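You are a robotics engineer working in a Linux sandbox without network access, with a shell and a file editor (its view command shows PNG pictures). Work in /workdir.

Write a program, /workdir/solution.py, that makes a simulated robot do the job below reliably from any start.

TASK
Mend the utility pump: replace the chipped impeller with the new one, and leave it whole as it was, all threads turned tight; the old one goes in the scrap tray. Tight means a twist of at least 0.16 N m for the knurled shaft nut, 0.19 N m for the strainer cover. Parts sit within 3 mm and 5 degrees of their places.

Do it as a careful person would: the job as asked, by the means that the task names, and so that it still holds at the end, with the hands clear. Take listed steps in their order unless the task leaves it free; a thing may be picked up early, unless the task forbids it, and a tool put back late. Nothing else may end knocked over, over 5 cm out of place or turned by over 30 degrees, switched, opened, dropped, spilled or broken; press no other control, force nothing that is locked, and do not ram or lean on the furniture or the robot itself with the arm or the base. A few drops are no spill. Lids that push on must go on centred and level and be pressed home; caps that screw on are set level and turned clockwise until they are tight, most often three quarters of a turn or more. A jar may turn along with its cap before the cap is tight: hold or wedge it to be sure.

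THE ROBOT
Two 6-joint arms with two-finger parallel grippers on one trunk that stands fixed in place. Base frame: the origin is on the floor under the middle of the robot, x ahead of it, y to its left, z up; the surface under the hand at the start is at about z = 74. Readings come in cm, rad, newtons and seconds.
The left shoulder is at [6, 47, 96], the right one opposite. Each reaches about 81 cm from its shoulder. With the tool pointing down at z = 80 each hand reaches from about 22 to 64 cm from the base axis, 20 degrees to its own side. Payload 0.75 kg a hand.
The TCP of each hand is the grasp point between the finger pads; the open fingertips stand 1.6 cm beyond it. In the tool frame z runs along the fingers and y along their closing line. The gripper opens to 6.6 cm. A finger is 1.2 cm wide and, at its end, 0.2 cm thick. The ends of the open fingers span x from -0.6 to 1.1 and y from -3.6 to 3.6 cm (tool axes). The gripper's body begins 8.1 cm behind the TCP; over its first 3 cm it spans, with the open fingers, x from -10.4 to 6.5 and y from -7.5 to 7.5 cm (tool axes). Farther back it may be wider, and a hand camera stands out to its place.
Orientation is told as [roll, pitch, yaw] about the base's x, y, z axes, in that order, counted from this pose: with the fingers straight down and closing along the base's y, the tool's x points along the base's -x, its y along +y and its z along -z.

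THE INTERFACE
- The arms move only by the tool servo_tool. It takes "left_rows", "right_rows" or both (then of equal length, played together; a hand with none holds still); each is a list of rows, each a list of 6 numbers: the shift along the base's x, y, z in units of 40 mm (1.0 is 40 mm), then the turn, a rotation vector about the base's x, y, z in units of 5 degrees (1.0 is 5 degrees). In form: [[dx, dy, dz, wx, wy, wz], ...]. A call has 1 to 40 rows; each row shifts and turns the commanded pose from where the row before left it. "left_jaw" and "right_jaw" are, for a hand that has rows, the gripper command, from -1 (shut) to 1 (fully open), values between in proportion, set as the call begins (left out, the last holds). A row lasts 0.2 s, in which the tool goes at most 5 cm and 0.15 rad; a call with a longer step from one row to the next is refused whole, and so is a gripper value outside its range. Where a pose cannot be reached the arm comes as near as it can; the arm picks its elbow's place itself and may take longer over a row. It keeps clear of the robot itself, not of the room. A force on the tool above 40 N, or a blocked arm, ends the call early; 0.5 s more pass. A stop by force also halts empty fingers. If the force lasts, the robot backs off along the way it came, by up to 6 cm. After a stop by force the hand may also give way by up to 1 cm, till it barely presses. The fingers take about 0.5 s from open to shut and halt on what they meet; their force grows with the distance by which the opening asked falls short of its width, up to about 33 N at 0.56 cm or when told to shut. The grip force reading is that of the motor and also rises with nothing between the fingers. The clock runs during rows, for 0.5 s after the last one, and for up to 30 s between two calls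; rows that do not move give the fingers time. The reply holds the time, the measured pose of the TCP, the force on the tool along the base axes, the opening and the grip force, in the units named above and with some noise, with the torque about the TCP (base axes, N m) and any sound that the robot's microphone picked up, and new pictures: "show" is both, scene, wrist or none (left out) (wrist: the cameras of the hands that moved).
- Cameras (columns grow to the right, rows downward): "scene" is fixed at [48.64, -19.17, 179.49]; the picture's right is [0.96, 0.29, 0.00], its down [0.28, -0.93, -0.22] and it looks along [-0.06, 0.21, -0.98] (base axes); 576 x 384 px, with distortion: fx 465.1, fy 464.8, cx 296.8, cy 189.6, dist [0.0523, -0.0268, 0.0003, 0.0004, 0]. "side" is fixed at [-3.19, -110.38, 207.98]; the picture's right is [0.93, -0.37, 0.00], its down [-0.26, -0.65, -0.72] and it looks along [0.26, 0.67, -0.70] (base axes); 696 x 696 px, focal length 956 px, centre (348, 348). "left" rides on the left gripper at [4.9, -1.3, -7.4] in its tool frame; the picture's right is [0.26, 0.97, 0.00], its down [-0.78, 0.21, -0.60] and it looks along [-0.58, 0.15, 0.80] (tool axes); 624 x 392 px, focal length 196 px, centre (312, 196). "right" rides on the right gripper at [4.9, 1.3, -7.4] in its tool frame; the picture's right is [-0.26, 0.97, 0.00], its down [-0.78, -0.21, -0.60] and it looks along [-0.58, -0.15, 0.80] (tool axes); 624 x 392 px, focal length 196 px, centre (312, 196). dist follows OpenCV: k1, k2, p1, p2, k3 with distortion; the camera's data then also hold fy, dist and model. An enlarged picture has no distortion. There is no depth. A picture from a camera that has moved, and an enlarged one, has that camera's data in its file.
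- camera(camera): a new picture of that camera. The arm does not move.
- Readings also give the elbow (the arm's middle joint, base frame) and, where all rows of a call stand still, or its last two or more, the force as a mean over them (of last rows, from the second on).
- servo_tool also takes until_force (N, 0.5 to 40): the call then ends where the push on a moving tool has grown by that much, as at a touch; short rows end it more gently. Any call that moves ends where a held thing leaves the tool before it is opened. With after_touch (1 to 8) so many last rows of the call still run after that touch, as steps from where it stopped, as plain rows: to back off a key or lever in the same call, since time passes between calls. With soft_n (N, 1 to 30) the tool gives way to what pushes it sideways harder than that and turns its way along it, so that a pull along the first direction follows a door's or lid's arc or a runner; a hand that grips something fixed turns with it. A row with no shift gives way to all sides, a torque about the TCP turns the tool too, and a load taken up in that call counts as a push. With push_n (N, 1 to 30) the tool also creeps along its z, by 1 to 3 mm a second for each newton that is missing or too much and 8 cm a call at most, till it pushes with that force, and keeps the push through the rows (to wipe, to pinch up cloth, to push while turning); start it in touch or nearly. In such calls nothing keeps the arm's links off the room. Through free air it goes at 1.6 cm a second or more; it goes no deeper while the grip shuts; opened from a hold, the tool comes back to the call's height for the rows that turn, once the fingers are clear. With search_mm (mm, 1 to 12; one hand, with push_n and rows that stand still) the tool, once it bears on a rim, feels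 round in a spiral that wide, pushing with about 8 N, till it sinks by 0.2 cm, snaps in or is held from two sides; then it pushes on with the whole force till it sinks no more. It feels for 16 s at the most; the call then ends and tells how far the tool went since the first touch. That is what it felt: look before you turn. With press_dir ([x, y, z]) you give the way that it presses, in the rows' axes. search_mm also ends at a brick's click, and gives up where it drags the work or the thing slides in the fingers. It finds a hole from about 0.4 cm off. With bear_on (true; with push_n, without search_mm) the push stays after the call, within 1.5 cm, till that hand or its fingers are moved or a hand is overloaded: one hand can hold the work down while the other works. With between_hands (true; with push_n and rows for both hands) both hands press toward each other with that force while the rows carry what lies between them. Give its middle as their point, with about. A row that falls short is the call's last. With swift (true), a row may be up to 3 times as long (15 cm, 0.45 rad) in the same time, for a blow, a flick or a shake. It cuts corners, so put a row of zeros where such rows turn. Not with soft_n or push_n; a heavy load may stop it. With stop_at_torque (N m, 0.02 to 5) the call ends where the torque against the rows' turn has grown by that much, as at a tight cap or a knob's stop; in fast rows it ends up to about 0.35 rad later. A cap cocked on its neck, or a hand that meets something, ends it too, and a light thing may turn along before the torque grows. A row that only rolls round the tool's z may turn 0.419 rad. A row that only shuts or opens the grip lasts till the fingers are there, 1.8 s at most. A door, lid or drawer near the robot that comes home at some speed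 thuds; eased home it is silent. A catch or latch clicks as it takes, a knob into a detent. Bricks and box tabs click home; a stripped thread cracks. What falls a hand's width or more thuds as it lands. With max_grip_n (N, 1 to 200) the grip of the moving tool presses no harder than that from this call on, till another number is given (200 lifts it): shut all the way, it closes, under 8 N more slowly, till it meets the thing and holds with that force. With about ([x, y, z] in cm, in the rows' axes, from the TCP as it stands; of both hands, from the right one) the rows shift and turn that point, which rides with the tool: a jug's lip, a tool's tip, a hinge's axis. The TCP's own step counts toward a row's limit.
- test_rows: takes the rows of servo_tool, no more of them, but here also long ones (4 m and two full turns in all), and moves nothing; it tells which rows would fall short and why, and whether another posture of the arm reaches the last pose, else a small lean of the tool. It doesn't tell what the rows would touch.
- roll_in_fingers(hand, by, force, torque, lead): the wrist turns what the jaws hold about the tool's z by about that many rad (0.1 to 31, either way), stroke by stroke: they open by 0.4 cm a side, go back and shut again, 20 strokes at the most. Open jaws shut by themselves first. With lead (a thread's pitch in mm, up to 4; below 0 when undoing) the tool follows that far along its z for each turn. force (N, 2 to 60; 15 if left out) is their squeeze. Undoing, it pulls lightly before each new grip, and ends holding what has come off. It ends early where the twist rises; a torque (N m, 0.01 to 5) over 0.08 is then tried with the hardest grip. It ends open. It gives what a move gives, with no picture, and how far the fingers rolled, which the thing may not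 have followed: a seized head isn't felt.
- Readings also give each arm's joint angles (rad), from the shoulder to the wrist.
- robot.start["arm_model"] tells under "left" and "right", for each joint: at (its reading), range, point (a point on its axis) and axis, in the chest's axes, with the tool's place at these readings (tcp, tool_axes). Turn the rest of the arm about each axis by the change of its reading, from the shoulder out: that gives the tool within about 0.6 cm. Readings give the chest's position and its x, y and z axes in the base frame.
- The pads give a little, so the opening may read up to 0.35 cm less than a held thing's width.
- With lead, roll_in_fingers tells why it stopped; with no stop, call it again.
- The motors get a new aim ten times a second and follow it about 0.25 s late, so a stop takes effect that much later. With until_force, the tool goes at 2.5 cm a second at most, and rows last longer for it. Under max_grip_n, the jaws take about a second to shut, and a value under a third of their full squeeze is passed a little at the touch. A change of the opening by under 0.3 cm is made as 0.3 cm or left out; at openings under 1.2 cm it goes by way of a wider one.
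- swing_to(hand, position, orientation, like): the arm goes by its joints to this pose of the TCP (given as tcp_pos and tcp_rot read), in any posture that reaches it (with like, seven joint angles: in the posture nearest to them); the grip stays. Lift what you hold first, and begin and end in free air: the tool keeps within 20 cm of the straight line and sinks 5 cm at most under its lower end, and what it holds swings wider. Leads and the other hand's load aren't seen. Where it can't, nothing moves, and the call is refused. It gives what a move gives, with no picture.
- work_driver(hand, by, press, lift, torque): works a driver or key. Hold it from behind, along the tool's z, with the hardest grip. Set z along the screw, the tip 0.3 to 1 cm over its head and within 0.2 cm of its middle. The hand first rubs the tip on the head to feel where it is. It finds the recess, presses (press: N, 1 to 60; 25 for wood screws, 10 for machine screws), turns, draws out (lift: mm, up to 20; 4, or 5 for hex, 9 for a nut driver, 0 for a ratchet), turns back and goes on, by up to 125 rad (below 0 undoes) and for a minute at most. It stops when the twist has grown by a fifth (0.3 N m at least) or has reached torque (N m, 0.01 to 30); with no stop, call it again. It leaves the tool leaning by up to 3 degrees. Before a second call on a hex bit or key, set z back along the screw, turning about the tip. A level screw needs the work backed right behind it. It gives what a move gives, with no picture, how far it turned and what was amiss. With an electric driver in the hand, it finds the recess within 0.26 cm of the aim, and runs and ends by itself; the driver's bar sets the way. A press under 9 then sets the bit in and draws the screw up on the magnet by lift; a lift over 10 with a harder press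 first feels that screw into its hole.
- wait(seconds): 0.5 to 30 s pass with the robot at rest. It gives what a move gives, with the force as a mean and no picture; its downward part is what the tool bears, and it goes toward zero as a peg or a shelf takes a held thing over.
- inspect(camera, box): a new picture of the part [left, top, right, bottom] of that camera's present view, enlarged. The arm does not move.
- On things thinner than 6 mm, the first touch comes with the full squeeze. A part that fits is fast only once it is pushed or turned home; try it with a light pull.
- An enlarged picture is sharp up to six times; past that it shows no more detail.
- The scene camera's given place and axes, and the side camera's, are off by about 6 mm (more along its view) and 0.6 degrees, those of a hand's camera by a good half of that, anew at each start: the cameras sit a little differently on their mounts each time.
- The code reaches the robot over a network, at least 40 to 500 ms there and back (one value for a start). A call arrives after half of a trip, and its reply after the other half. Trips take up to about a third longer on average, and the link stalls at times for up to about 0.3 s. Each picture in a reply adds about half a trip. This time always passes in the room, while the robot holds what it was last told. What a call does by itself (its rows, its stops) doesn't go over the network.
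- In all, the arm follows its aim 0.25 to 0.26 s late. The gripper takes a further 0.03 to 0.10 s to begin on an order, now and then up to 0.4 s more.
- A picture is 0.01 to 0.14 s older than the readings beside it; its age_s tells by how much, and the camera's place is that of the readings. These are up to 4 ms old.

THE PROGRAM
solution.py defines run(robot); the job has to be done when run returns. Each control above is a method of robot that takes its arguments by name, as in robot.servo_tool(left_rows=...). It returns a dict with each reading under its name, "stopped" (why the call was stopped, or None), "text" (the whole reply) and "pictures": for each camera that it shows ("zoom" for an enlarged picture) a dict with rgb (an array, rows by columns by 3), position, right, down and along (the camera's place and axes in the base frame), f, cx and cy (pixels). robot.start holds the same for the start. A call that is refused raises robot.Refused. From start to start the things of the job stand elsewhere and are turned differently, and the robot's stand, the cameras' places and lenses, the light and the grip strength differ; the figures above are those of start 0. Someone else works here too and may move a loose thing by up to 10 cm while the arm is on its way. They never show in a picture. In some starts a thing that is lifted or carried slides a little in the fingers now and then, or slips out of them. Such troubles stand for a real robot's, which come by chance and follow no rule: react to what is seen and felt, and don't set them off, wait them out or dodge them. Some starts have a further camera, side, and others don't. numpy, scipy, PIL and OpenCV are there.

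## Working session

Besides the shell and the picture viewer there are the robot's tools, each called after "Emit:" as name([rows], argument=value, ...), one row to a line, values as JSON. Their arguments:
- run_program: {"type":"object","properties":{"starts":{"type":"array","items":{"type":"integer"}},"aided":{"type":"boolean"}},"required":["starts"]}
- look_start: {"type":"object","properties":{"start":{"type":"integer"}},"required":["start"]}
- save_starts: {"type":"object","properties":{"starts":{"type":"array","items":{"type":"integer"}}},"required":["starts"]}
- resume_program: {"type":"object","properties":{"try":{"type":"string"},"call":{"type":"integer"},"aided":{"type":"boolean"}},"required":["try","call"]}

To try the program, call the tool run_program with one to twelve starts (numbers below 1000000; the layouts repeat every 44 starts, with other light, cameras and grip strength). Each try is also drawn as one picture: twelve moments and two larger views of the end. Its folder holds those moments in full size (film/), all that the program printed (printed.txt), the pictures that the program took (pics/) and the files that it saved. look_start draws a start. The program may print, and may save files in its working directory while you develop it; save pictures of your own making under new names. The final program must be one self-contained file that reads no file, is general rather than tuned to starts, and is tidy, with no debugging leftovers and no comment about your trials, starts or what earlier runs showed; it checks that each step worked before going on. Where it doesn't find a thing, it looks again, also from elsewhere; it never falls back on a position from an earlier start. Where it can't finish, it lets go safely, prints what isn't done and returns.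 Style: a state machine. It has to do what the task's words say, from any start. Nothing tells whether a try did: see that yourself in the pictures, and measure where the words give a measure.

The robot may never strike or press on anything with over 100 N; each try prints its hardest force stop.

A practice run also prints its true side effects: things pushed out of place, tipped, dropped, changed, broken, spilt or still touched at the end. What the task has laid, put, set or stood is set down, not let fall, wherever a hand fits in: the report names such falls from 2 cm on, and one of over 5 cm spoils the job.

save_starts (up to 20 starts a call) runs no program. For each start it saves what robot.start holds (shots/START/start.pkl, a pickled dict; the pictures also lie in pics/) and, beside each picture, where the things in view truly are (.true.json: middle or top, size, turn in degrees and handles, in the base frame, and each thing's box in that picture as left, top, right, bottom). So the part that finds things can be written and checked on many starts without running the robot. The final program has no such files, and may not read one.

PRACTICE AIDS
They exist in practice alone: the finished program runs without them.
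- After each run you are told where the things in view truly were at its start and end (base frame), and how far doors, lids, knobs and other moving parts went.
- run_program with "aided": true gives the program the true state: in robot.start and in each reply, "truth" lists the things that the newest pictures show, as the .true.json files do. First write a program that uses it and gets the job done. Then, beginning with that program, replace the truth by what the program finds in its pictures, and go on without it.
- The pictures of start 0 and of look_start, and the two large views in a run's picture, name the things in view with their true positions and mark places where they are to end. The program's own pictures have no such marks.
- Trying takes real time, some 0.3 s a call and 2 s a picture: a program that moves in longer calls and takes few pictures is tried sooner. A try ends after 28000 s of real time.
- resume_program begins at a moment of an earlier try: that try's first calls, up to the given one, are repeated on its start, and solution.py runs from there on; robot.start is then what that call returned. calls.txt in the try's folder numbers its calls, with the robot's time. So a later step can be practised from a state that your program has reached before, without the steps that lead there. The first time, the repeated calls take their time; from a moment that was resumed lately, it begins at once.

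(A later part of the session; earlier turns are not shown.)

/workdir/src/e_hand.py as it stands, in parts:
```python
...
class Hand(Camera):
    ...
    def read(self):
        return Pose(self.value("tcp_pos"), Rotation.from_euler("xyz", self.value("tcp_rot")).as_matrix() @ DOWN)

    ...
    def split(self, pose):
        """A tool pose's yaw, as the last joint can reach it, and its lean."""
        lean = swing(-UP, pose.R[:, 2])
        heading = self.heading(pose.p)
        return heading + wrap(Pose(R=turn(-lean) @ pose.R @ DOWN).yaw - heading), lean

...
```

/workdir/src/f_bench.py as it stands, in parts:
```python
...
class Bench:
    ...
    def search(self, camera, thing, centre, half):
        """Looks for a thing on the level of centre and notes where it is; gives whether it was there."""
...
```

```bash
cd /workdir && sed -n 243,420p runs/030_start12/trace.txt | cut -c1-210
```

```text
328 t501 STATE fetch nut real 536
329 t503    go [1]  r [36.9  -0.04 92.67] y28 [ 2.2 -1.7] F[ 2.  1. -4.] Mz0.06 w6.59 
330 t504    go [1]  r [36.89  0.08 95.86] y28 [ 2.9 -2.2] F[-5. -8. -4.] Mz0.06 w6.59 
331 t506    go [1]  r [ 28.06 -20.34  96.97] y49 [-0.5  1.3] F[6. 8. 0.] Mz-0.1 w6.59 
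332 t508    go [1]  r [ 28.04 -20.38  96.51] y49 [-0.3  1.1] F[4. 5. 2.] Mz-0.09 w6.59 
333 t509    go [1]  r [ 28.08 -20.37  90.58] y49 [0.2 0.6] F[0. 2. 4.] Mz-0.06 w6.59 
334 t509     fit_board [20  0 11 38] d[-0.21 -0.01  0.23] [ 0.3  0.1 -0.2] err[0.5 0.9 0.2]
336 t509     fit_thing shaft nut [ 27.09 -21.59  75.34] y-0 t0.7 [42 12 12 13] sh0.68 | [28.3, -22.1, 76.0] [75.4, 76.6] y148.0 t0
337 t511    go [1]  r [ 27.07 -21.51  86.06] y49 [0.3 0.3] F[0. 1. 4.] Mz0.13 w3.59 
338 t512    go [1]  r [ 27.06 -21.38  82.47] y49 [0.3 0.3] F[ 2. -0.  4.] Mz0.11 w3.59 
339 t513    level [1]  r [ 26.99 -21.39  82.42] y50 [0.2 0.3] F[1. 1. 3.] Mz-0.12 w3.59 
340 t513     fit_thing shaft nut [ 26.55 -20.54  76.28] y-0 t0.6 [1 8 8 0] sh0.15 | [27.4, -19.1, 76.0] [75.4, 76.6] y143.0 t0
340 t513 STATE re-lay nut real 544
341 t515    go [1]  r [ 26.36 -21.69  84.89] y49 [-0.7  2.1] F[ 1. -0. -6.] Mz0.04 w3.59 
342 t516    go [1]  r [ 27.85 -20.86  88.94] y49 [-1.1  1.9] F[ 0.  0. -6.] Mz0.0 w3.59 
343 t516     fit_board [17  0 10 41] d[-0.05  0.02  0.05] [0.1 0.  0.1] err[0.5 0.9 0.2]
345 t516     fit_thing shaft nut [ 26.22 -18.69  75.36] y0 t0.5 [44 17 18 14] sh0.80 | [27.4, -19.1, 76.0] [75.4, 76.6] y143.0 t0
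345 t516 STATE fetch nut real 547
346 t518    go [1]  r [ 27.24 -17.91  89.58] y53 [-0.2  1. ] F[-5. -6. -0.] Mz-0.01 w3.59 
347 t518     fit_board [13  0 13 42] d[ 0.12 -0.04 -0.1 ] [-0.3 -0.3 -0.2] err[0.4 0.7 0.2]
349 t518     fit_thing shaft nut [ 26.23 -18.72  75.35] y0 t0.7 [38 13 15 13] sh0.68 | [27.4, -19.1, 76.0] [75.4, 76.6] y143.0 t0
350 t520    go [1]  r [ 26.45 -18.5   82.31] y53 [0.4 0.7] F[ 2. -1.  2.] Mz0.02 w3.59 
351 t521    level [1]  r [ 26.41 -18.52  82.27] y54 [0.  0.3] F[1. 1. 2.] Mz-0.11 w3.59 
352 t521     fit_thing shaft nut [ 26.28 -18.75  75.28] y0 t1.0 [40 15 24 17] sh0.83 | [27.4, -19.1, 76.0] [75.4, 76.6] y143.0 t0
352 t521    level [0]  r [ 26.41 -18.52  82.27] y54 [0.  0.3] F[1. 1. 2.] Mz-0.11 w3.59 
356 t527    settle [4] True r [ 26.31 -18.68  79.13] y54 [-0.1  0.2] F[0. 2. 3.] Mz-0.08 w3.59 
357 t527     fit_thing shaft nut [ 26.29 -18.81  75.27] y1 t1.1 [48 13 23 20] sh0.90 | [27.4, -19.1, 76.0] [75.4, 76.6] y143.0 t0
357 t527    level [0]  r [ 26.31 -18.68  79.13] y54 [-0.1  0.2] F[0. 2. 3.] Mz-0.08 w3.59 
364 t535    settle [7] True r [ 26.38 -18.81  77.15] y54 [-0.5  0.5] F[-5. -5.  3.] Mz-0.06 w3.59 
365 t537    grab [1] True r [ 26.42 -18.8   77.16] y55 [-0.6  0.4] F[-5. -5.  2.] Mz0.01 w2.19 | [27.5, -19.1, 76.0] [75.4, 76.6] y143.0 t0
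367 t538     fit_thing shaft nut [ 26.16 -19.04  78.31] y1 t1.4 [36 15 24 20] sh0.86 | [27.3, -19.4, 79.1] [78.5, 79.7] y143.0 t1
367 t538    _well_held [0] True  
367 t538 STATE start nut real 562
368 t540    go [1]  r [ 26.04 -19.01  95.06] y54 [-2.8  2.7] F[ 0.  0. -6.] Mz0.15 w2.19 | [27.1, -19.5, 93.9] [93.3, 94.6] y142.0 t3
369 t546    go [1]  r [37.24  0.59 95.77] y212 [ 0.2 -1.2] F[-2. -2.  2.] Mz-0.13 w2.19 | [38.3, 0.2, 94.7] [94.1, 95.3] y-60.0 t1
370 t546     fit_board [22 32 21  6] d[ 0.34  0.13 -0.11] [ 0.7 -0.   0.4] err[0.3 0.3 0.1]
371 t546     fit_thing shaft nut [37.01  0.66 94.  ] y159 t1.5 [38 13 24 15] sh0.83 | [38.3, 0.2, 94.7] [94.0, 95.3] y-60.0 t1
373 t548    level [2]  r [36.52  0.82 94.06] y214 [ 0.6 -0.6] F[14. 20.  2.] Mz-0.13 w2.19 | [37.9, 0.4, 92.8] [92.2, 93.5] y-58.0 t0
376 t552    settle [3] True r [37.13  0.28 94.75] y214 [ 0.7 -0.7] F[13. 20.  2.] Mz-0.12 w2.19 | [38.5, -0.2, 93.5] [92.9, 94.2] y-58.0 t1
377 t552     fit_thing shaft nut [37.21  0.29 92.88] y161 t2.0 [38 17 22 12] sh0.82 | [38.5, -0.2, 93.5] [92.9, 94.2] y-58.0 t1
377 t552     fit_pump [37.14  0.34 87.22] y-0 t0.1 [55 20] sh0.85 [0.01 0.01 0.02]
379 t555    lower [2] 0.71 r [37.12  0.21 93.1 ] y214 [ 0.6 -0.6] F[14. 21.  2.] Mz-0.03 w2.19 | [38.5, -0.2, 91.9] [91.3, 92.5] y-58.0 t0
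380 t555     fit_thing shaft nut [37.23  0.23 91.32] y161 t1.9 [37 18 20 15] sh0.84 | [38.5, -0.2, 91.9] [91.3, 92.5] y-58.0 t0
380 t555     fit_pump [37.14  0.32 87.2 ] y-0 t0.1 [63 26] sh0.87 [0.01 0.01 0.01]
383 t558    lower [3] 0.18 r [37.11  0.25 92.46] y214 [ 0.9 -0.8] F[11. 17.  3.] Mz0.03 w2.19 | [38.5, -0.2, 91.2] [90.6, 91.9] y-58.0 t1
390 t566    lower [7] 0.02 r [37.09  0.34 92.1 ] y214 [ 1.8 -1.4] F[-1. -2.  2.] Mz0.09 w2.16 | [38.4, -0.1, 90.9] [90.3, 91.5] y-65.0 t0
391 t566     fit_thing shaft nut [37.13  0.34 90.25] y161 t1.4 [39 18 24 13] sh0.86 | [38.4, -0.1, 90.9] [90.3, 91.5] y-65.0 t0
391 t566     fit_pump [37.15  0.33 87.18] y-0 t0.1 [60 23] sh0.89 [0.01 0.01 0.01]
391 t566    _offer [24] [-0.02  0.01  3.06] y161 t1.4  
392 t572    roll [1]  r [37.08  0.34 91.84] y-100 [ 2.7 -2. ] F[-1. -2.  9.] Mz0.14 w2.08 | [38.4, -0.1, 90.8] [90.2, 91.4] y-30.0 t0
393 t575    comes_away [1] False r [37.05  0.34 91.86] y-100 [ 1.9 -1.5] F[-3. -5. -5.] Mz0.1 w2.08 | [38.4, -0.1, 90.8] [90.2, 91.4] y-30.0 t0
394 t578    let_go [1]  r [37.    0.25 94.26] y-100 [ 1.7 -1.4] F[-10. -12.  -4.] Mz0.07 w3.59 
395 t581    roll [1]  r [37.2   0.43 94.41] y213 [ 1.6 -1.2] F[5. 7. 3.] Mz-0.1 w3.59 
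395 t581 STATE tighten nut real 616
396 t581     fit_thing shaft nut [37.06  0.26 90.04] y0 t1.3 [46 17 22 17] sh0.88 | [38.4, -0.1, 90.8] [90.2, 91.4] y-30.0 t0
396 t581     fit_pump [37.18  0.29 87.22] y-0 t0.1 [69 22] sh0.85 [0.01 0.01 0.01]
396 t581    level [0]  r [37.2   0.43 94.41] y213 [ 1.6 -1.2] F[5. 7. 3.] Mz-0.1 w3.59 
405 t592    settle [9] True r [37.09  0.35 92.26] y214 [ 1.3 -0.8] F[ 7. 10.  1.] Mz-0.11 w3.59 
406 t594    grab [1] True r [37.09  0.32 92.27] y214 [ 1.2 -0.7] F[-3. -3. -0.] Mz-0.04 w2.16 | [38.4, -0.1, 90.8] [90.2, 91.4] y-30.0 t0
408 t606    roll [2]  r [37.04  0.34 92.15] y-100 [ 1.6 -1.4] F[-3. -4.  0.] Mz0.15 w2.08 | [38.4, -0.1, 90.7] [90.1, 91.3] y9.0 t0
409 t608    let_go [1]  r [37.06  0.38 95.14] y-100 [ 1.8 -1.5] F[-12. -16.  -4.] Mz0.12 w3.59 
410 t612    roll [1]  r [37.45  0.18 94.56] y212 [ 1.4 -0.8] F[ 3.  4. -0.] Mz-0.11 w3.59 
411 t612     fit_thing shaft nut [37.2   0.32 90.23] y8 t0.7 [41 23 20 18] sh0.88 | [38.4, -0.1, 90.7] [90.1, 91.3] y9.0 t0
411 t612     fit_pump [37.13  0.32 87.22] y-0 t0.1 [69 26] sh0.89 [0.01 0.01 0.01]
412 t613    level [1]  r [37.4   0.08 95.08] y214 [ 0.6 -0.4] F[-10. -16.  -3.] Mz-0.03 w3.59 
415 t618    settle [3] True r [36.96  0.21 92.28] y214 [-0.2  0.2] F[-6. -8. -4.] Mz0.08 w3.59 
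416 t619    grab [1] True r [36.93  0.25 92.29] y214 [-0.2  0. ] F[ 6.  8. -1.] Mz0.09 w2.16 | [38.4, -0.1, 90.7] [90.1, 91.3] y8.0 t0
418 t629    roll [2]  r [37.02  0.14 92.21] y-100 [ 0.1 -0.4] F[-4. -7. -1.] Mz0.11 w2.16 | [38.4, -0.1, 90.6] [90.0, 91.2] y52.0 t0
419 t631    let_go [1]  r [37.03  0.25 95.18] y-100 [ 0.9 -0.7] F[-11. -17.  -3.] Mz0.08 w3.54 
420 t635    roll [1]  r [37.12  0.48 94.93] y213 [ 0.6 -0.4] F[6. 8. 3.] Mz-0.1 w3.54 
421 t635     fit_thing shaft nut [37.21  0.35 90.14] y-5 t1.0 [47 19 18 15] sh0.85 | [38.4, -0.1, 90.6] [90.0, 91.2] y52.0 t0
421 t635     fit_pump [37.15  0.32 87.23] y-0 t0.1 [69 27] sh0.86 [0.01 0.01 0.01]
421 t635    level [0]  r [37.12  0.48 94.93] y213 [ 0.6 -0.4] F[6. 8. 3.] Mz-0.1 w3.54 
425 t640    settle [4] True r [36.98  0.33 92.01] y213 [-0.2  0.2] F[12. 17.  2.] Mz-0.1 w3.54 
426 t642    grab [1] True r [37.02  0.31 91.98] y213 [-0.1  0.1] F[13. 17.  2.] Mz-0.01 w2.19 | [38.4, -0.1, 90.6] [90.0, 91.2] y52.0 t0
428 t653    roll [2]  r [37.01  0.25 91.92] y-100 [ 0.3 -0.4] F[-10. -16.  -7.] Mz0.13 w2.19 | [38.4, -0.2, 90.5] [89.9, 91.1] y99.0 t0
429 t656    let_go [1]  r [36.99  0.24 95.09] y-100 [ 0.6 -0.8] F[-10. -14.  -3.] Mz0.09 w3.59 
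430 t660    roll [1]  r [37.05  0.26 94.26] y213 [0.3 0.1] F[6. 9. 1.] Mz-0.12 w3.59 
431 t660     fit_thing shaft nut [37.16  0.34 90.01] y-6 t1.0 [47 19 22 14] sh0.88 | [38.4, -0.2, 90.4] [89.8, 91.0] y99.0 t0
431 t660     fit_pump [37.09  0.32 87.23] y-0 t0.1 [68 31] sh0.90 [0.01 0.01 0.01]
431 t660    level [0]  r [37.05  0.26 94.26] y213 [0.3 0.1] F[6. 9. 1.] Mz-0.12 w3.59 
433 t663    settle [2] True r [37.01  0.23 91.81] y213 [-0.3  0.4] F[14. 20.  1.] Mz-0.06 w3.59 
434 t664    grab [1] True r [36.96  0.27 91.81] y213 [-0.1  0.3] F[13. 18.  1.] Mz-0.05 w2.13 | [38.4, -0.2, 90.5] [89.8, 91.1] y100.0 t0
436 t677    roll [2]  r [37.    0.2  91.76] y-100 [ 0.2 -0.2] F[2. 3. 0.] Mz0.11 w2.11 | [38.4, -0.2, 90.3] [89.7, 90.9] y151.0 t0
437 t679    let_go [1]  r [37.03  0.23 95.22] y-100 [ 0.8 -0.7] F[-11. -17.  -4.] Mz0.1 w3.59 
438 t683    roll [1]  r [37.03  0.32 94.41] y213 [0.2 0. ] F[6. 8. 0.] Mz-0.1 w3.59 
439 t683     fit_thing shaft nut [37.15  0.3  89.87] y-5 t0.7 [47 21 21 15] sh0.90 | [38.4, -0.2, 90.3] [89.7, 90.9] y151.0 t0
439 t683     fit_pump [37.12  0.3  87.24] y-0 t0.1 [70 28] sh0.88 [0.01 0.01 0.01]
439 t683    level [0]  r [37.03  0.32 94.41] y213 [0.2 0. ] F[6. 8. 0.] Mz-0.1 w3.59 
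441 t686    settle [2] True r [36.93  0.25 91.92] y213 [-0.4  0.3] F[14. 20.  1.] Mz-0.08 w3.59 
442 t688    grab [1] True r [36.92  0.25 91.93] y213 [-0.4  0.3] F[-0. -2. -1.] Mz-0.12 w2.16 | [38.4, -0.2, 90.3] [89.7, 90.9] y151.0 t0
444 t702    roll [2]  r [36.98  0.18 91.85] y-100 [ 0.2 -0.2] F[ 0. -0. -3.] Mz0.14 w2.13 | [38.3, -0.2, 90.2] [89.6, 90.8] y-165.0 t0
445 t704    let_go [1]  r [36.96  0.19 94.68] y-100 [ 0.6 -0.6] F[ -7. -11.  -3.] Mz0.05 w3.65 
446 t708    roll [1]  r [36.98  0.34 94.12] y213 [0.1 0.2] F[12. 18.  2.] Mz-0.08 w3.65 
447 t708     fit_thing shaft nut [37.05  0.3  89.6 ] y4 t0.8 [48 15 21  7] sh0.78 | [38.3, -0.2, 90.2] [89.6, 90.8] y-165.0 t0
447 t708     fit_pump [37.09  0.31 87.23] y-0 t0.1 [70 30] sh0.90 [0.01 0.01 0.01]
447 t708    level [0]  r [36.98  0.34 94.12] y213 [0.1 0.2] F[12. 18.  2.] Mz-0.08 w3.65 
451 t713    settle [4] True r [36.96  0.3  91.65] y213 [0.1 0.1] F[11. 18.  2.] Mz-0.1 w3.65 
452 t714    grab [1] True r [36.98  0.26 91.65] y213 [-0.1  0.3] F[12. 18.  3.] Mz-0.07 w2.19 | [38.3, -0.2, 90.2] [89.6, 90.8] y-165.0 t0
454 t728   STOP stopped in row 17 (right hand): the torque grew by the amount asked; the commanded pose is now the measured on
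454 t728    roll [2] stopped in row 17 (right hand): the torque grew by the amount asked; the commanded pose is now the measured one r [37.   0.3 91.6] y-72 [ 0.6 -0.4] F[10. 15.  6.] Mz-0.24 w2.08 | [38.3, -0.
455 t731    let_go [1]  r [36.89  0.17 93.47] y-72 [ 0.4 -0.2] F[ -9. -12.  -5.] Mz-0.11 w3.59 
456 t734    roll [1]  r [37.22  0.16 92.62] y213 [-1.9 -0.6] F[15. 20.  2.] Mz-0.11 w3.59 
457 t736    roll [1]  r [37.19  0.08 92.96] y211 [-2.  -0.5] F[-4. -6. -4.] Mz0.1 w3.59 
458 t737    roll [1]  r [37.24  0.16 93.09] y209 [-1.8 -0.7] F[ 7. 10.  1.] Mz0.1 w3.59 
459 t738    roll [1]  r [37.17  0.15 93.82] y206 [-1.7 -0.7] F[ -6. -10.  -2.] Mz0.12 w3.59 
460 t739    roll [1]  r [37.24  0.22 93.72] y203 [-1.4 -0.9] F[6. 7. 2.] Mz0.13 w3.59 
461 t741    roll [1]  r [37.21  0.24 93.72] y201 [-1.4 -0.8] F[3. 4. 2.] Mz0.12 w3.59 
461 t741    _wrist_friction [5] 0.12  
462 t741     fit_thing shaft nut [37.13  0.26 89.65] y-6 t0.8 [48 15 23 14] sh0.86 | [38.3, -0.2, 90.1] [89.5, 90.7] y-71.0 t0
462 t741     fit_pump [37.1   0.25 87.22] y-0 t0.1 [69 18] sh0.86 [0.01 0.01 0.01]
463 t742    level [1]  r [36.89  0.33 92.62] y203 [-1.4  0.3] F[ 4.  6. -3.] Mz-0.11 w3.59 
465 t744    settle [2] True r [36.92  0.26 91.7 ] y203 [-1.3  0.2] F[14. 21.  1.] Mz-0.11 w3.59 
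466 t746    grab [1] True r [36.92  0.26 91.71] y203 [-1.3  0.2] F[ 6.  8. -0.] Mz-0.08 w2.19 | [38.3, -0.2, 90.1] [89.5, 90.7] y-71.0 t0
467 t747    roll [1]  r [36.91  0.27 91.72] y202 [-1.3  0.2] F[6. 9. 0.] Mz0.33 w2.19 | [38.3, -0.2, 90.1] [89.5, 90.7] y-71.0 t0
468 t748    roll [1]  r [36.91  0.27 91.71] y199 [-1.3  0.2] F[14. 20.  1.] Mz0.31 w2.19 | [38.3, -0.2, 90.1] [89.5, 90.7] y-71.0 t0
469 t749    roll [1]  r [36.87  0.26 91.72] y197 [-1.2  0.5] F[ 1.  1. -0.] Mz0.27 w2.19 | [38.3, -0.2, 90.1] [89.5, 90.7] y-71.0 t0
470 t750    roll [1]  r [36.88  0.29 91.73] y194 [-1.2  0.4] F[ 2.  4. -1.] Mz0.21 w2.16 | [38.3, -0.2, 90.1] [89.5, 90.7] y-71.0 t0
471 t752    roll [1]  r [36.84  0.29 91.75] y192 [-1.3  0.6] F[-0.  1.  0.] Mz0.18 w2.16 | [38.3, -0.2, 90.1] [89.5, 90.7] y-71.0 t0
472 t753    roll [1]  r [36.78  0.29 91.78] y189 [-1.3  0.6] F[-14. -18.  -7.] Mz0.08 w2.13 | [38.3, -0.2, 90.1] [89.5, 90.7] y-71.0 t0
473 t754    roll [1]  r [36.75  0.3  91.78] y186 [-1.4  0.8] F[ -8. -11.  -4.] Mz0.08 w2.13 | [38.3, -0.2, 90.1] [89.5, 90.7] y-71.0 t0
473 t754    _snug [7] False  
474 t755   STOP stopped in row 3 (right hand): the torque grew by the amount asked; the commanded pose is now the measured one
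474 t755    roll [1] stopped in row 3 (right hand): the torque grew by the amount asked; the commanded pose is now the measured one r [36.72  0.33 91.84] y180 [-1.6  0.7] F[10. 15.  6.] Mz-0.21 w2.11 | [38.3, -
475 t758    let_go [1]  r [36.72  0.33 94.15] y180 [-1.4  0.7] F[-11. -14.  -2.] Mz0.0 w3.62 
476 t760    roll [1]  r [36.45  0.45 94.13] y214 [-1.4  1.7] F[-10. -13.  -3.] Mz-0.14 w3.62 
477 t761    roll [1]  r [36.48  0.54 94.22] y212 [-1.2  1.8] F[ -8. -11.  -2.] Mz0.07 w3.62 
478 t762    roll [1]  r [36.49  0.53 93.32] y209 [-1.7  2. ] F[ 9. 13.  1.] Mz0.13 w3.62 
479 t763    roll [1]  r [36.57  0.46 93.  ] y207 [-1.9  2. ] F[10. 14.  1.] Mz0.11 w3.62 
480 t765    roll [1]  r [36.59  0.49 93.02] y204 [-1.8  1.8] F[10. 15.  0.] Mz0.08 w3.62 
481 t766    roll [1]  r [36.57  0.33 93.22] y202 [-2.2  1.9] F[-4. -5. -4.] Mz0.07 w3.62 
481 t766    _wrist_friction [5] 0.10  
482 t766     fit_thing shaft nut [37.13  0.29 89.69] y5 t1.0 [48 11 22 14] sh0.82 | [38.3, -0.2, 90.1] [89.5, 90.7] y-71.0 t0
482 t766     fit_pump [37.09  0.28 87.25] y-0 t0.1 [69 22] sh0.88 [0.01 0.01 0.01]
483 t767    level [1]  r [36.63  0.42 92.89] y203 [-0.4  0.6] F[13. 19.  1.] Mz-0.1 w3.62 
486 t771    settle [3] True r [36.93  0.26 91.45] y203 [-0.3  0.6] F[14. 20.  1.] Mz-0.09 w3.62 
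487 t772    grab [1] True r [36.94  0.26 91.45] y203 [-0.3  0.6] F[11. 18. -0.] Mz-0.1 w2.19 | [38.3, -0.2, 90.1] [89.5, 90.7] y-71.0 t0
488 t774    roll [1]  r [36.94  0.26 91.46] y201 [-0.2  0.6] F[10. 14.  0.] Mz0.3 w2.19 | [38.3, -0.2, 90.1] [89.5, 90.7] y-71.0 t0
489 t775    roll [1]  r [36.94  0.27 91.46] y199 [-0.3  0.6] F[11. 16. -0.] Mz0.31 w2.19 | [38.3, -0.2, 90.1] [89.5, 90.7] y-71.0 t0
490 t776    roll [1]  r [36.95  0.27 91.46] y197 [-0.2  0.6] F[10. 15. -0.] Mz0.26 w2.19 | [38.3, -0.2, 90.1] [89.5, 90.7] y-71.0 t0
491 t777    roll [1]  r [36.92  0.27 91.47] y194 [-0.4  0.4] F[12. 18.  2.] Mz0.18 w2.16 | [38.3, -0.2, 90.1] [89.5, 90.7] y-71.0 t0
492 t778    roll [1]  r [36.9   0.28 91.49] y191 [-0.4  0.5] F[-2. -2.  1.] Mz0.13 w2.16 | [38.3, -0.2, 90.1] [89.5, 90.7] y-71.0 t0
493 t780    roll [1]  r [36.94  0.28 91.49] y188 [-0.2  0.2] F[-3. -4. -1.] Mz0.12 w2.13 | [38.3, -0.2, 90.1] [89.5, 90.7] y-71.0 t0
494 t781    roll [1]  r [36.91  0.28 91.49] y186 [-0.3  0.1] F[-3. -4. -2.] Mz0.09 w2.13 | [38.3, -0.2, 90.1] [89.5, 90.7] y-71.0 t0
494 t781    _snug [7] False  
495 t782   STOP stopped in row 3 (right hand): the torque grew by the amount asked; the commanded pose is now the measured one
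495 t782    roll [1] stopped in row 3 (right hand): the torque grew by the amount asked; the commanded pose is now the measured one r [37.    0.28 91.49] y180 [-0.3 -0.2] F[4. 6. 2.] Mz-0.24 w2.08 | [38.3, -0.2
496 t785    let_go [1]  r [36.93  0.2  93.76] y180 [-0.3 -0.2] F[-10. -15.  -4.] Mz-0.07 w3.59 
497 t786    roll [1]  r [36.75  0.47 93.81] y214 [0.3 0.7] F[-6. -7. -1.] Mz-0.11 w3.59 
498 t787    roll [1]  r [36.71  0.45 93.8 ] y212 [0.2 0.8] F[-4. -5.  0.] Mz0.1 w3.59 
499 t789    roll [1]  r [36.89  0.42 93.76] y209 [0.2 0.3] F[4. 6. 3.] Mz0.1 w3.59 
500 t790    roll [1]  r [36.86  0.47 93.57] y207 [0.2 0.5] F[-0.  0. -0.] Mz0.07 w3.59 
501 t791    roll [1]  r [36.87  0.47 93.34] y204 [0.3 0.5] F[ 8. 10.  3.] Mz0.1 w3.59 
502 t792    roll [1]  r [36.88  0.44 93.26] y202 [0.1 0.5] F[ 8. 12.  3.] Mz0.13 w3.59 
502 t792    _wrist_friction [5] 0.10  
503 t792     fit_thing shaft nut [37.07  0.27 89.52] y3 t0.8 [48 15 24 14] sh0.87 | [38.3, -0.2, 90.1] [89.5, 90.7] y-71.0 t0
503 t792     fit_pump [37.11  0.27 87.24] y-0 t0.1 [68 17] sh0.87 [0.01 0.01 0.01]
504 t794    level [1]  r [36.94  0.26 93.66] y202 [-0.4  0.2] F[-10. -15.  -4.] Mz-0.11 w3.59 
506 t797    settle [2] True r [36.99  0.31 91.51] y203 [-0.6  0.3] F[ 6. 10.  1.] Mz-0.07 w3.59 
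507 t798    grab [1] True r [37.02  0.29 91.49] y203 [-0.4  0.3] F[11. 16.  4.] Mz-0.13 w2.19 | [38.3, -0.2, 90.1] [89.5, 90.7] y-71.0 t0
508 t799    roll [1]  r [36.99  0.29 91.49] y201 [-0.6  0.3] F[-1. -1. -0.] Mz0.32 w2.19 | [38.3, -0.2, 90.1] [89.5, 90.7] y-71.0 t0
509 t801    roll [1]  r [36.98  0.28 91.48] y198 [-0.5  0. ] F[12. 16.  5.] Mz0.15 w2.19 | [38.3, -0.2, 90.1] [89.5, 90.7] y-71.0 t0
510 t802    roll [1]  r [36.97  0.28 91.49] y196 [-0.6  0.1] F[-0. -2.  1.] Mz0.25 w2.19 | [38.3, -0.2, 90.1] [89.5, 90.7] y-71.0 t0
511 t803    roll [1]  r [36.93  0.29 91.5 ] y194 [-0.6  0.1] F[-12. -17.  -2.] Mz0.2 w2.16 | [38.3, -0.2, 90.1] [89.5, 90.7] y-71.0 t0
512 t804    roll [1]  r [36.9   0.29 91.5 ] y191 [-0.7  0.2] F[-12. -17.  -3.] Mz0.15 w2.16 | [38.3, -0.2, 90.1] [89.5, 90.7] y-71.0 t0
513 t806    roll [1]  r [36.94  0.3  91.49] y188 [-0.5 -0.1] F[ 0. -0.  1.] Mz0.09 w2.13 | [38.3, -0.2, 90.1] [89.5, 90.7] y-71.0 t0
514 t807    roll [1]  r [36.9  0.3 91.5] y186 [-0.6 -0. ] F[-6. -8.  0.] Mz0.09 w2.13 | [38.3, -0.2, 90.1] [89.5, 90.7] y-71.0 t0
514 t807    _snug [7] False  
515 t808   STOP stopped in row 3 (right hand): the torque grew by the amount asked; the commanded pose is now the measured one
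515 t808    roll [1] stopped in row 3 (right hand): the torque grew by the amount asked; the commanded pose is now the measured one r [37.05  0.3  91.46] y178 [-0.6 -0.5] F[ 9. 12.  5.] Mz-0.17 w2.11 | [38.3, -
516 t811    let_go [1]  r [36.98  0.23 93.65] y179 [-0.5 -0.5] F[-11. -16.  -3.] Mz-0.08 w3.59 
517 t812    roll [1]  r [36.82  0.44 93.87] y214 [-0.1  0.4] F[-11. -14.  -4.] Mz-0.11 w3.59 
518 t813    roll [1]  r [36.83  0.43 93.87] y212 [-0.1  0.3] F[-10. -14.  -3.] Mz0.08 w3.59 
519 t814    roll [1]  r [36.89  0.44 93.91] y209 [-0.3  0.3] F[-5. -7. -0.] Mz0.12 w3.59 
520 t816    roll [1]  r [36.91  0.49 93.7 ] y207 [-0.   0.3] F[3. 5. 2.] Mz0.09 w3.59 
521 t817    roll [1]  r [37.    0.42 93.27] y204 [-0.5  0.1] F[ 9. 12.  3.] Mz0.09 w3.59 
522 t818    roll [1]  r [36.99  0.35 93.44] y202 [-0.5  0.2] F[ 0.  1. -1.] Mz0.12 w3.59 
522 t818    _wrist_friction [5] 0.10  
```

View /workdir/runs/030_start12/film.png

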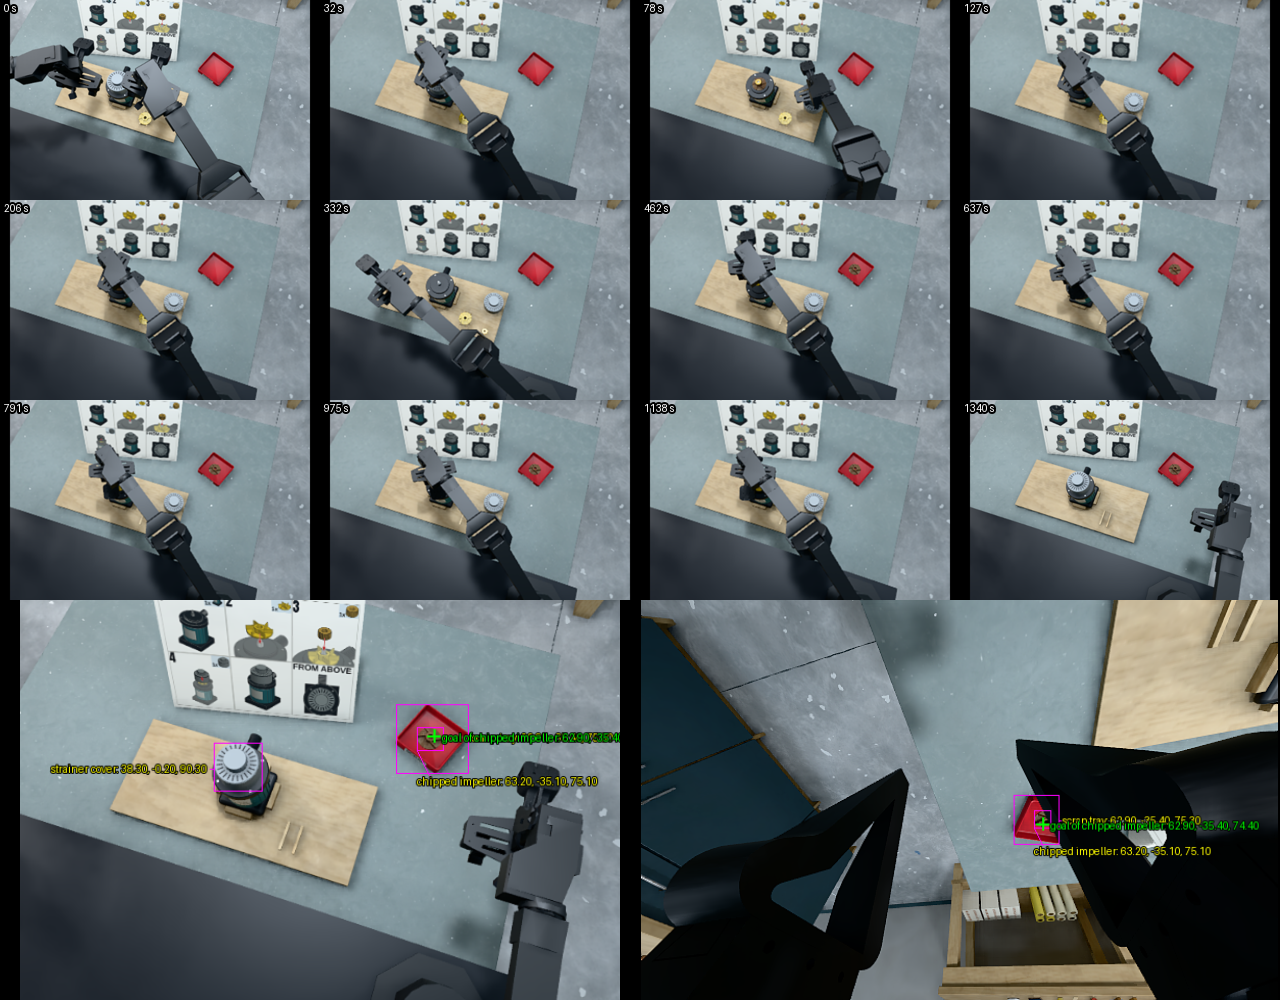

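```bash
cd /workdir && cat > dev/snug.py <<'E'
import sys,re,glob
for pat in sys.argv[1:]:
  for d in sorted(glob.glob(f'runs/{pat}*')):
    L=open(d+'/trace.txt').read().split('\n'); on=False; row=[]
    print('==',d)
    for l in L:
        if 'STATE' in l:
            on='tighten' in l
            if on: print(l)
        if not on: continue
        m=re.search(r'(roll|grab) \[\d+\](.*?) [lr] \[(.*?)\] y(-?\d+) .*Mz(\S+) w(\S+)(.*)',l)
        if m and float(m[6])<5 and (float(m[6])<2.4 or 3.9<float(m[6])):
            ty=re.search(r'y(-?\d+)\.0',m[7])
            row.append(f"{'G' if m[1]=='grab' else 'S' if 'stopped' in m[2] else ''}{m[4]}:{m[5]}/{m[6][1:]}"+(f"[{ty[1]}] z{m[3].split()[2]}" if ty and m[1]=='grab' else ''))
        if '_wrist_friction' in l or '_snug' in l: row.append('<'+l.split()[-1]+'>')
        if 'let_go' in l: print(l.split()[0],' '.join(row)); row=[]
E
python3 dev/snug.py 030 | cut -c1-260
```

```text
== runs/030_start1
361 t568 STATE tighten nut real 615
370 G113:-0.07/.15[16] z92.2 -199:0.15/.15
384 G113:0.14/.17[62] z92.1 -199:0.2/.17
393 G114:-0.09/.1[111] z92. -199:0.15/.1
402 G113:-0.12/.15[160] z91.95 -200:0.19/.15
412 G113:-0.12/.17[-155] z91.74 -199:0.16/.17
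422 G113:-0.04/.1[-105] z91.6 S-194:-0.25/.1
438 <0.11> G103:-0.04/.12[-48] z91.58 101:0.16/.12 99:0.19/.1 96:0.24/.1 94:0.48/.1 <True>
480 t819 STATE tighten cover real 913
490 G113:-0.18/.1[-137] z93.75 S-113:-0.16/.08
505 <0.11> G103:-0.03/.08[-5] z93.66 102:0.83/.08 <True>
== runs/030_start12
395 t581 STATE tighten nut real 616
409 G214:-0.04/.16[-30] z92.27 -100:0.15/.08
419 G214:0.09/.16[8] z92.29 -100:0.11/.16
429 G213:-0.01/.19[52] z91.98 -100:0.13/.19
437 G213:-0.05/.13[100] z91.81 -100:0.11/.11
445 G213:-0.12/.16[151] z91.93 -100:0.14/.13
455 G213:-0.07/.19[-165] z91.65 S-72:-0.24/.08
475 <0.12> G203:-0.08/.19[-71] z91.71 202:0.33/.19 199:0.31/.19 197:0.27/.19 194:0.21/.16 192:0.18/.16 189:0.08/.13 186:0.08/.13 <False> S180:-0.21/.11
496 <0.10> G203:-0.1/.19[-71] z91.45 201:0.3/.19 199:0.31/.19 197:0.26/.19 194:0.18/.16 191:0.13/.16 188:0.12/.13 186:0.09/.13 <False> S180:-0.24/.08
516 <0.10> G203:-0.13/.19[-71] z91.49 201:0.32/.19 198:0.15/.19 196:0.25/.19 194:0.2/.16 191:0.15/.16 188:0.09/.13 186:0.09/.13 <False> S178:-0.17/.11
534 <0.10> G202:0.15/.19[-71] z91.4 200:0.29/.19 197:0.25/.19 195:0.22/.19 192:0.17/.16 190:0.12/.16 187:0.16/.13 184:0.08/.13 <False> S178:-0.19/.11
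554 <0.10> G203:-0.05/.19[-72] z91.74 201:0.34/.19 199:0.28/.19 196:0.22/.19 194:0.24/.16 191:0.15/.16 189:0.16/.16 186:0.08/.13 <False> S179:-0.18/.08
573 <0.10> G202:0.09/.19[-72] z91.74 200:0.27/.19 197:0.23/.19 195:0.23/.19 192:0.21/.16 190:0.15/.16 187:0.11/.13 184:0.09/.13 <False> S178:-0.22/.11
593 <0.11> G203:0.05/.19[-72] z91.76 201:0.34/.19 199:0.27/.19 196:0.21/.19 194:0.2/.19 191:0.11/.16 188:0.16/.16 186:0.1/.13 <False> S177:-0.17/.11
614 <0.11> G203:-0.1/.19[-72] z91.54 201:0.32/.19 198:0.29/.19 196:0.27/.19 194:0.22/.19 191:0.19/.16 188:0.16/.16 186:0.1/.13 <False> S178:-0.17/.11
635 <0.12> G203:-0.05/.16[-72] z91.41 201:0.34/.19 199:0.29/.19 196:0.3/.19 194:0.25/.19 191:0.2/.16 189:0.16/.16 186:0.05/.13 <False> S178:-0.19/.11
636 t963 STATE tighten nut real 1069
650 G214:0.03/.08[-73] z91.47 S212:-0.21/.11
670 <0.12> G202:-0.11/.19[-73] z91.42 201:0.32/.19 198:0.35/.19 196:0.28/.19 193:0.22/.19 191:0.19/.16 188:0.14/.16 186:0.07/.13 <False> S176:-0.17/.13
692 <0.09> G203:-0.06/.16[-73] z91.45 202:0.35/.19 199:0.31/.19 196:0.22/.19 194:0.23/.19 191:0.19/.16 189:0.17/.16 186:0.16/.13 183:0.02/.13 <False> S178:-0.23/.08
720 <0.10> G202:0.01/.19[-73] z91.52 200:0.3/.19 197:0.33/.19 195:0.21/.19 192:0.25/.16 190:0.18/.16 187:0.16/.16 184:0.02/.11 <False> S178:-0.26/.08
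741 <0.11> G203:-0.05/.16[-73] z91.5 201:0.36/.19 199:0.3/.19 196:0.27/.19 193:0.12/.19 191:0.18/.16 189:0.16/.16 186:0.14/.13 <False> S176:-0.15/.11
761 <0.09> G202:0.14/.16[-73] z91.82 200:0.33/.19 198:0.26/.19 195:0.23/.19 192:0.19/.19 190:0.18/.16 187:0.19/.13 184:0.08/.13 <False> S175:-0.18/.11
782 <0.10> G203:-0.18/.16[-74] z91.63 201:0.29/.19 199:0.3/.19 196:0.29/.19 194:0.27/.19 191:0.19/.16 188:0.14/.16 186:0.13/.13 <False> S175:-0.14/.11
797 <0.08> G203:-0.06/.16[-74] z91.71 201:0.34/.16 199:0.33/.19 196:0.3/.19 <True>
838 t1232 STATE tighten cover real 1356
847 G214:-0.01/.05[-131] z94.11 -100:0.14/.05
861 G-121:-0.03/.16[-85] z93.76 -102:-0.15/.16
870 G214:-0.13/.08[-66] z93.7 S147:-0.29/.13
895 <0.10>
902 G203:0.06/.16[-134] z93.8 201:0.32/.16 199:0.34/.16 196:0.41/.16 <True>
== runs/030_start13
368 t524 STATE tighten nut real 579
379 G104:-0.08/.1[-150] z92.06 -208:0.16/.09
392 G103:0.09/.17[-101] z91.91 -209:0.14/.16
402 G105:-0.05/.18[-55] z91.85 -209:0.17/.18
412 G104:-0.04/.1[-7] z91.82 -209:0.21/.09
421 G104:0.01/.16[43] z91.66 -209:0.14/.13
431 G104:-0.01/.18[86] z91.48 S-207:-0.25/.09
449 <0.12> G94:-0.1/.16[156] z91.61 92:0.23/.15 90:0.21/.13 87:0.13/.12 85:0.29/.1 83:0.31/.09 80:0.51/.1 <True>
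493 t768 STATE tighten cover real 844
500 G105:-0.06/.17[-136] z93.83 S-108:-0.33/.17
517 <0.12> G94:-0.03/.15[11] z93.84 93:0.39/.15 90:0.45/.15 <True>
== runs/030_start7
347 t608 STATE tighten nut real 616
357 G121:-0.06/.16[23] z92.14 -192:0.11/.16
368 G121:0.0/.18[69] z92.04 -192:0.11/.18
379 G121:-0.12/.1[117] z91.97 -191:0.16/.1
389 G121:-0.04/.16[167] z91.77 -192:0.19/.16
400 G121:0.08/.18[-147] z91.64 -192:0.17/.18
415 G122:0.08/.13[-98] z91.37 S-183:-0.19/.1
433 <0.10> G111:-0.06/.1[-37] z91.58 109:0.25/.1 107:0.34/.1 105:0.36/.1 102:0.5/.1 <True>
479 t907 STATE tighten cover real 913
487 G121:0.09/.17[-155] z93.81 S-100:-0.5/.14
503 <0.12> G112:0.05/.12[-17] z93.51 110:0.53/.12 <True>
```

```bash
cd /workdir && python3 dev/lg.py '030_start1' 484 506 cover | cut -c1-220; cat dev/lg.py; grep -h SOUND runs/030*/trace.txt | head; sed -n '/STATE tighten cover/,$p' runs/030_start1/trace.txt | cut -c1-250 | head -40
```

```text
484 servo l 2 [ 0.04  0.01 -0.3  -0.   -0.    0.  ]  -> [39.13  5.61 94.56] [ 5. -5.  3.] Mz -0.09 w 4.08 [38.3, 5.1, 91.4] t1 y176.0 
485 servo l 2 [ 0.08 -0.01 -0.3   0.    0.    0.  ]  -> [39.19  5.49 94.51] [ 2. -3.  3.] Mz -0.07 w 4.08 [38.4, 5.0, 91.3] t1 y176.0 
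486 servo l 2 [ 0.   0.  -0.3  0.   0.   0. ]  -> [39.2   5.61 94.1 ] [ 0. -2.  2.] Mz -0.08 w 4.09 [38.4, 5.1, 90.9] t0 y177.0 
487 servo l 2 [ 0.01 -0.02 -0.3   0.    0.    0.  ]  -> [39.18  5.63 94.09] [ 7. -9.  8.] Mz -0.08 w 4.08 [38.4, 5.1, 90.9] t0 y177.0 
488 servo l 2 [0.   0.   0.09 0.   0.   0.  ]  -> [39.18  5.62 94.09] [ 4. -5.  6.] Mz -0.05 w 4.08 [38.4, 5.1, 90.9] t0 y177.0 
489 inspe l 1 [0 0 0 0 0 0] {'camera': 'left', 'box': [136, 17, 491, 240]} -> [39.18  5.62 94.09] [ 4. -5.  6.] Mz -0.05 w 4.08 [38.4, 5.1, 90.9] t0 y177.0 
490 servo l 29 [   0.      0.      0.      3.88   34.03 -311.67] {'push_n': 3, 'stop_at_torque': 0.15} -> [39.15  5.64 93.61] [  7. -10.   6.] Mz 0.18 w 4.07 [38.4, 5.1, 90.5] t0 y-135.0 
491 servo l 10 [0. 0. 0. 0. 0. 0.] {'push_n': 3, 'press_dir': [0, 0, 1]} -> [39.13  5.64 93.62] [-4.  5. -6.] Mz 0.13 w 4.07 [38.4, 5.1, 90.5] t0 y-136.0 
492 servo l 7 [ 0.  0.  2.  0. -0.  0.] {'left_jaw': 0.7575757575757576} -> [39.03  5.66 95.76] [-5.  6. -4.] Mz 0.06 w 5.78 [38.4, 5.1, 90.5] t0 y-136.0 
493 servo l 15 [  0.     0.     0.    -3.88 -34.07 312.  ]  -> [38.99  5.46 95.34] [ 13. -17.   3.] Mz -0.14 w 5.78 [38.4, 5.1, 90.5] t0 y-136.0 
494 inspe l 1 [0 0 0 0 0 0] {'camera': 'left', 'box': [144, 15, 471, 220]} -> [38.99  5.46 95.34] [ 13. -17.   3.] Mz -0.14 w 5.78 [38.4, 5.1, 90.5] t0 y-136.0 
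495 servo l 2 [ 0.    0.    0.   -1.37 -2.16  0.57]  -> [39.29  5.63 95.34] [ 12. -16.   2.] Mz -0.1 w 5.78 [38.4, 5.1, 90.5] t0 y-136.0 
496 servo l 4 [-0.13  0.05 -1.08 -0.   -0.    0.  ]  -> [39.23  5.72 94.3 ] [ 12. -12.   2.] Mz -0.11 w 5.78 [38.4, 5.1, 90.5] t0 y-136.0 
497 servo l 2 [-0.08 -0.02 -0.35  0.    0.   -0.  ]  -> [39.15  5.77 93.86] [ 12. -14.   1.] Mz -0.11 w 5.78 [38.4, 5.1, 90.5] t0 y-136.0 
498 servo l 3 [0. 0. 0. 0. 0. 0.] {'left_jaw': -1.0} -> [39.1   5.75 93.85] [ 12. -13.   1.] Mz -0.06 w 4.17 [38.4, 5.1, 90.5] t0 y-136.0 
499 servo l 40 [   0.      0.     -0.35   15.37   26.74 -313.15] {'stop_at_torque': 0.1} -> [39.07  5.59 93.8 ] [ 4. -3.  2.] Mz -0.33 w 4.17 [38.4, 5.1, 90.3] t0 y11.0 stopped in row 28 (left hand): the torque grew by t
500 servo l 7 [ 0.  0.  2.  0.  0. -0.] {'left_jaw': 0.7575757575757576} -> [39.03  5.68 95.38] [-4.  8. -3.] Mz 0.08 w 5.78 [38.4, 5.1, 90.3] t0 y11.0 
501 servo l 11 [  0.     0.     0.   -10.9  -27.02 209.7 ]  -> [38.83  5.37 96.14] [-10.  14.  -4.] Mz -0.12 w 5.78 [38.4, 5.1, 90.3] t0 y11.0 
502 servo l 3 [ 0.    0.    0.    0.13  0.32 -2.48]  -> [38.85  5.37 96.16] [-7.  7. -1.] Mz 0.13 w 5.78 [38.4, 5.1, 90.3] t0 y11.0 
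503 servo l 3 [ 0.    0.    0.    0.13  0.32 -2.48]  -> [38.91  5.44 96.12] [-11.  14.  -3.] Mz 0.13 w 5.78 [38.4, 5.1, 90.3] t0 y11.0 
504 servo l 3 [ 0.    0.    0.    0.13  0.32 -2.48]  -> [39.    5.39 96.03] [ 4. -6.  2.] Mz 0.11 w 5.78 [38.4, 5.1, 90.3] t0 y11.0 
505 servo l 3 [ 0.    0.    0.    0.13  0.32 -2.48]  -> [39.03  5.38 96.02] [-3.  3. -0.] Mz 0.14 w 5.78 [38.4, 5.1, 90.3] t0 y11.0 
506 servo l 3 [ 0.    0.    0.    0.13  0.32 -2.48]  -> [39.05  5.37 96.02] [-1.  1.  0.] Mz 0.12 w 5.78 [38.4, 5.1, 90.3] t0 y11.0 
# lg.py run a b : the calls' readings
import sys,pickle,numpy as np,glob
np.set_printoptions(precision=2,suppress=True,linewidth=220)
d=glob.glob(f'/workdir/runs/{sys.argv[1]}*')[0]; L=pickle.load(open(d+'/log.pkl','rb')); a,b=int(sys.argv[2]),int(sys.argv[3]); key=sys.argv[4] if len(sys.argv)>4 else None
for e in L:
    if a<=e['n']<=b:
        k=e['k']; r=e['r']; h='right' if 'right_rows' in k or k.get('camera')=='right' else 'left'
        rows=np.array(k.get(h+'_rows',[[0]*6])); s=rows.sum(0)*[4,4,4,5,5,5]
        tr=[f"{t.get('centre')} t{t.get('tilt')} y{t.get('yaw')}" for t in r.get('truth',[]) if key and key in t['name']]
        print(e['n'],e['name'][:5],h[0],len(rows),s,{x:y for x,y in k.items() if 'rows' not in x} or '','->',np.array(r[h+'_tcp_pos']),np.array(r[h+'_ft_force']).round(0),'Mz',r[h+'_moment'][2],'w',r[h+'_gripper_width'],*tr,(e['stopped'] or '')[:60])
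480 t819 STATE tighten cover real 913
481 t819     fit_thing strainer cover [44.03 11.38 87.47] y-2 t0.4 [105  28] sh0.94 | [43.4, 10.1, 90.5] [87.5, 93.6] y-137.0 t0
481 t819     fit_pump [44.07 11.32 87.25] y0 t0.0 [40  7] sh0.85 [0.01 0.01 0.04]
481 t819    level [0]  l [43.97 11.1  95.56] y113 [0.8 1.1] F[ 12. -12.   1.] Mz-0.13 w5.78 
486 t826    settle [5] True l [44.12 11.51 93.75] y113 [0.7 0.7] F[ 9. -9.  2.] Mz-0.15 w5.78 
487 t828    grab [1] True l [43.99 11.45 93.75] y113 [0.6 0.7] F[ 12. -11.   5.] Mz-0.18 w4.1 | [43.4, 10.1, 90.5] [87.5, 93.6] y-137.0 t0
489 t841   STOP stopped in row 5 (left hand): the torque grew by the amount asked; the commanded pose is now the measured one
489 t841    roll [2] stopped in row 5 (left hand): the torque grew by the amount asked; the commanded pose is now the measured one l [43.97 11.27 93.55] y-113 [ 2.4 -0.9] F[-5.  7.  0.] Mz-0.16 w4.08 | [43.4, 10.1, 90.3] [87.2, 93.4] y-5.0 t0
490 t843    let_go [1]  l [43.93 11.37 95.22] y-113 [ 3.  -0.5] F[-7.  7. -5.] Mz-0.1 w5.78 
491 t846    roll [1]  l [43.87 10.9  95.59] y113 [3.4 1.5] F[ 8. -9.  4.] Mz-0.09 w5.78 
492 t847    roll [1]  l [43.88 10.91 95.58] y112 [3.4 1.5] F[ 6. -7.  2.] Mz0.12 w5.78 
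493 t849    roll [1]  l [43.82 11.05 95.61] y109 [3.6 1.9] F[-7.  6. -3.] Mz0.13 w5.78 
494 t850    roll [1]  l [43.82 11.09 95.62] y106 [3.8 1.9] F[-6.  4. -1.] Mz0.13 w5.78 
495 t851    roll [1]  l [43.84 11.09 95.63] y104 [3.8 1.9] F[-7.  8. -3.] Mz0.1 w5.78 
496 t852    roll [1]  l [43.84 11.1  95.64] y102 [3.8 1.8] F[-4.  3. -1.] Mz0.09 w5.78 
496 t852    _wrist_friction [5] 0.11  
497 t852     fit_thing strainer cover [44.04 11.37 87.28] y-4 t0.5 [105  30] sh0.95 | [43.4, 10.1, 90.3] [87.2, 93.4] y-5.0 t0
497 t852     fit_pump [44.08 11.3  87.31] y-0 t0.0 [43 11] sh0.86 [0.01 0.01 0.03]
498 t854    level [1]  l [43.78 10.94 94.89] y102 [1.2 0.7] F[ 14. -14.   3.] Mz-0.08 w5.78 
502 t859    settle [4] True l [44.1  11.38 93.78] y103 [0.7 0.5] F[ 9. -9.  2.] Mz0.0 w5.78 
503 t860    grab [1] True l [44.02 11.37 93.66] y103 [0.7 0.5] F[ 7. -9.  1.] Mz-0.03 w4.08 | [43.4, 10.1, 90.3] [87.2, 93.4] y-5.0 t0
504 t862    roll [1]  l [44.02 11.39 93.66] y102 [0.7 0.6] F[  8. -12.   3.] Mz0.83 w4.08 | [43.4, 10.1, 90.3] [87.2, 93.4] y-5.0 t0
504 t862    _snug [1] True  
505 t865    let_go [1]  l [44.   11.5  96.34] y101 [1.2 0.8] F[-6.  5. -5.] Mz0.13 w5.78 
505 t865 STATE withdraw real 959
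506 t866    go [1]  l [43.83 11.25 98.21] y101 [2.4 3.2] F[-14.  14.  -5.] Mz-0.01 w5.78 
507 t870    go [1]  l [ 30.24  46.6  104.82] y0 [1.8 0.5] F[ 7. -3.  2.] Mz0.13 w5.78 
```

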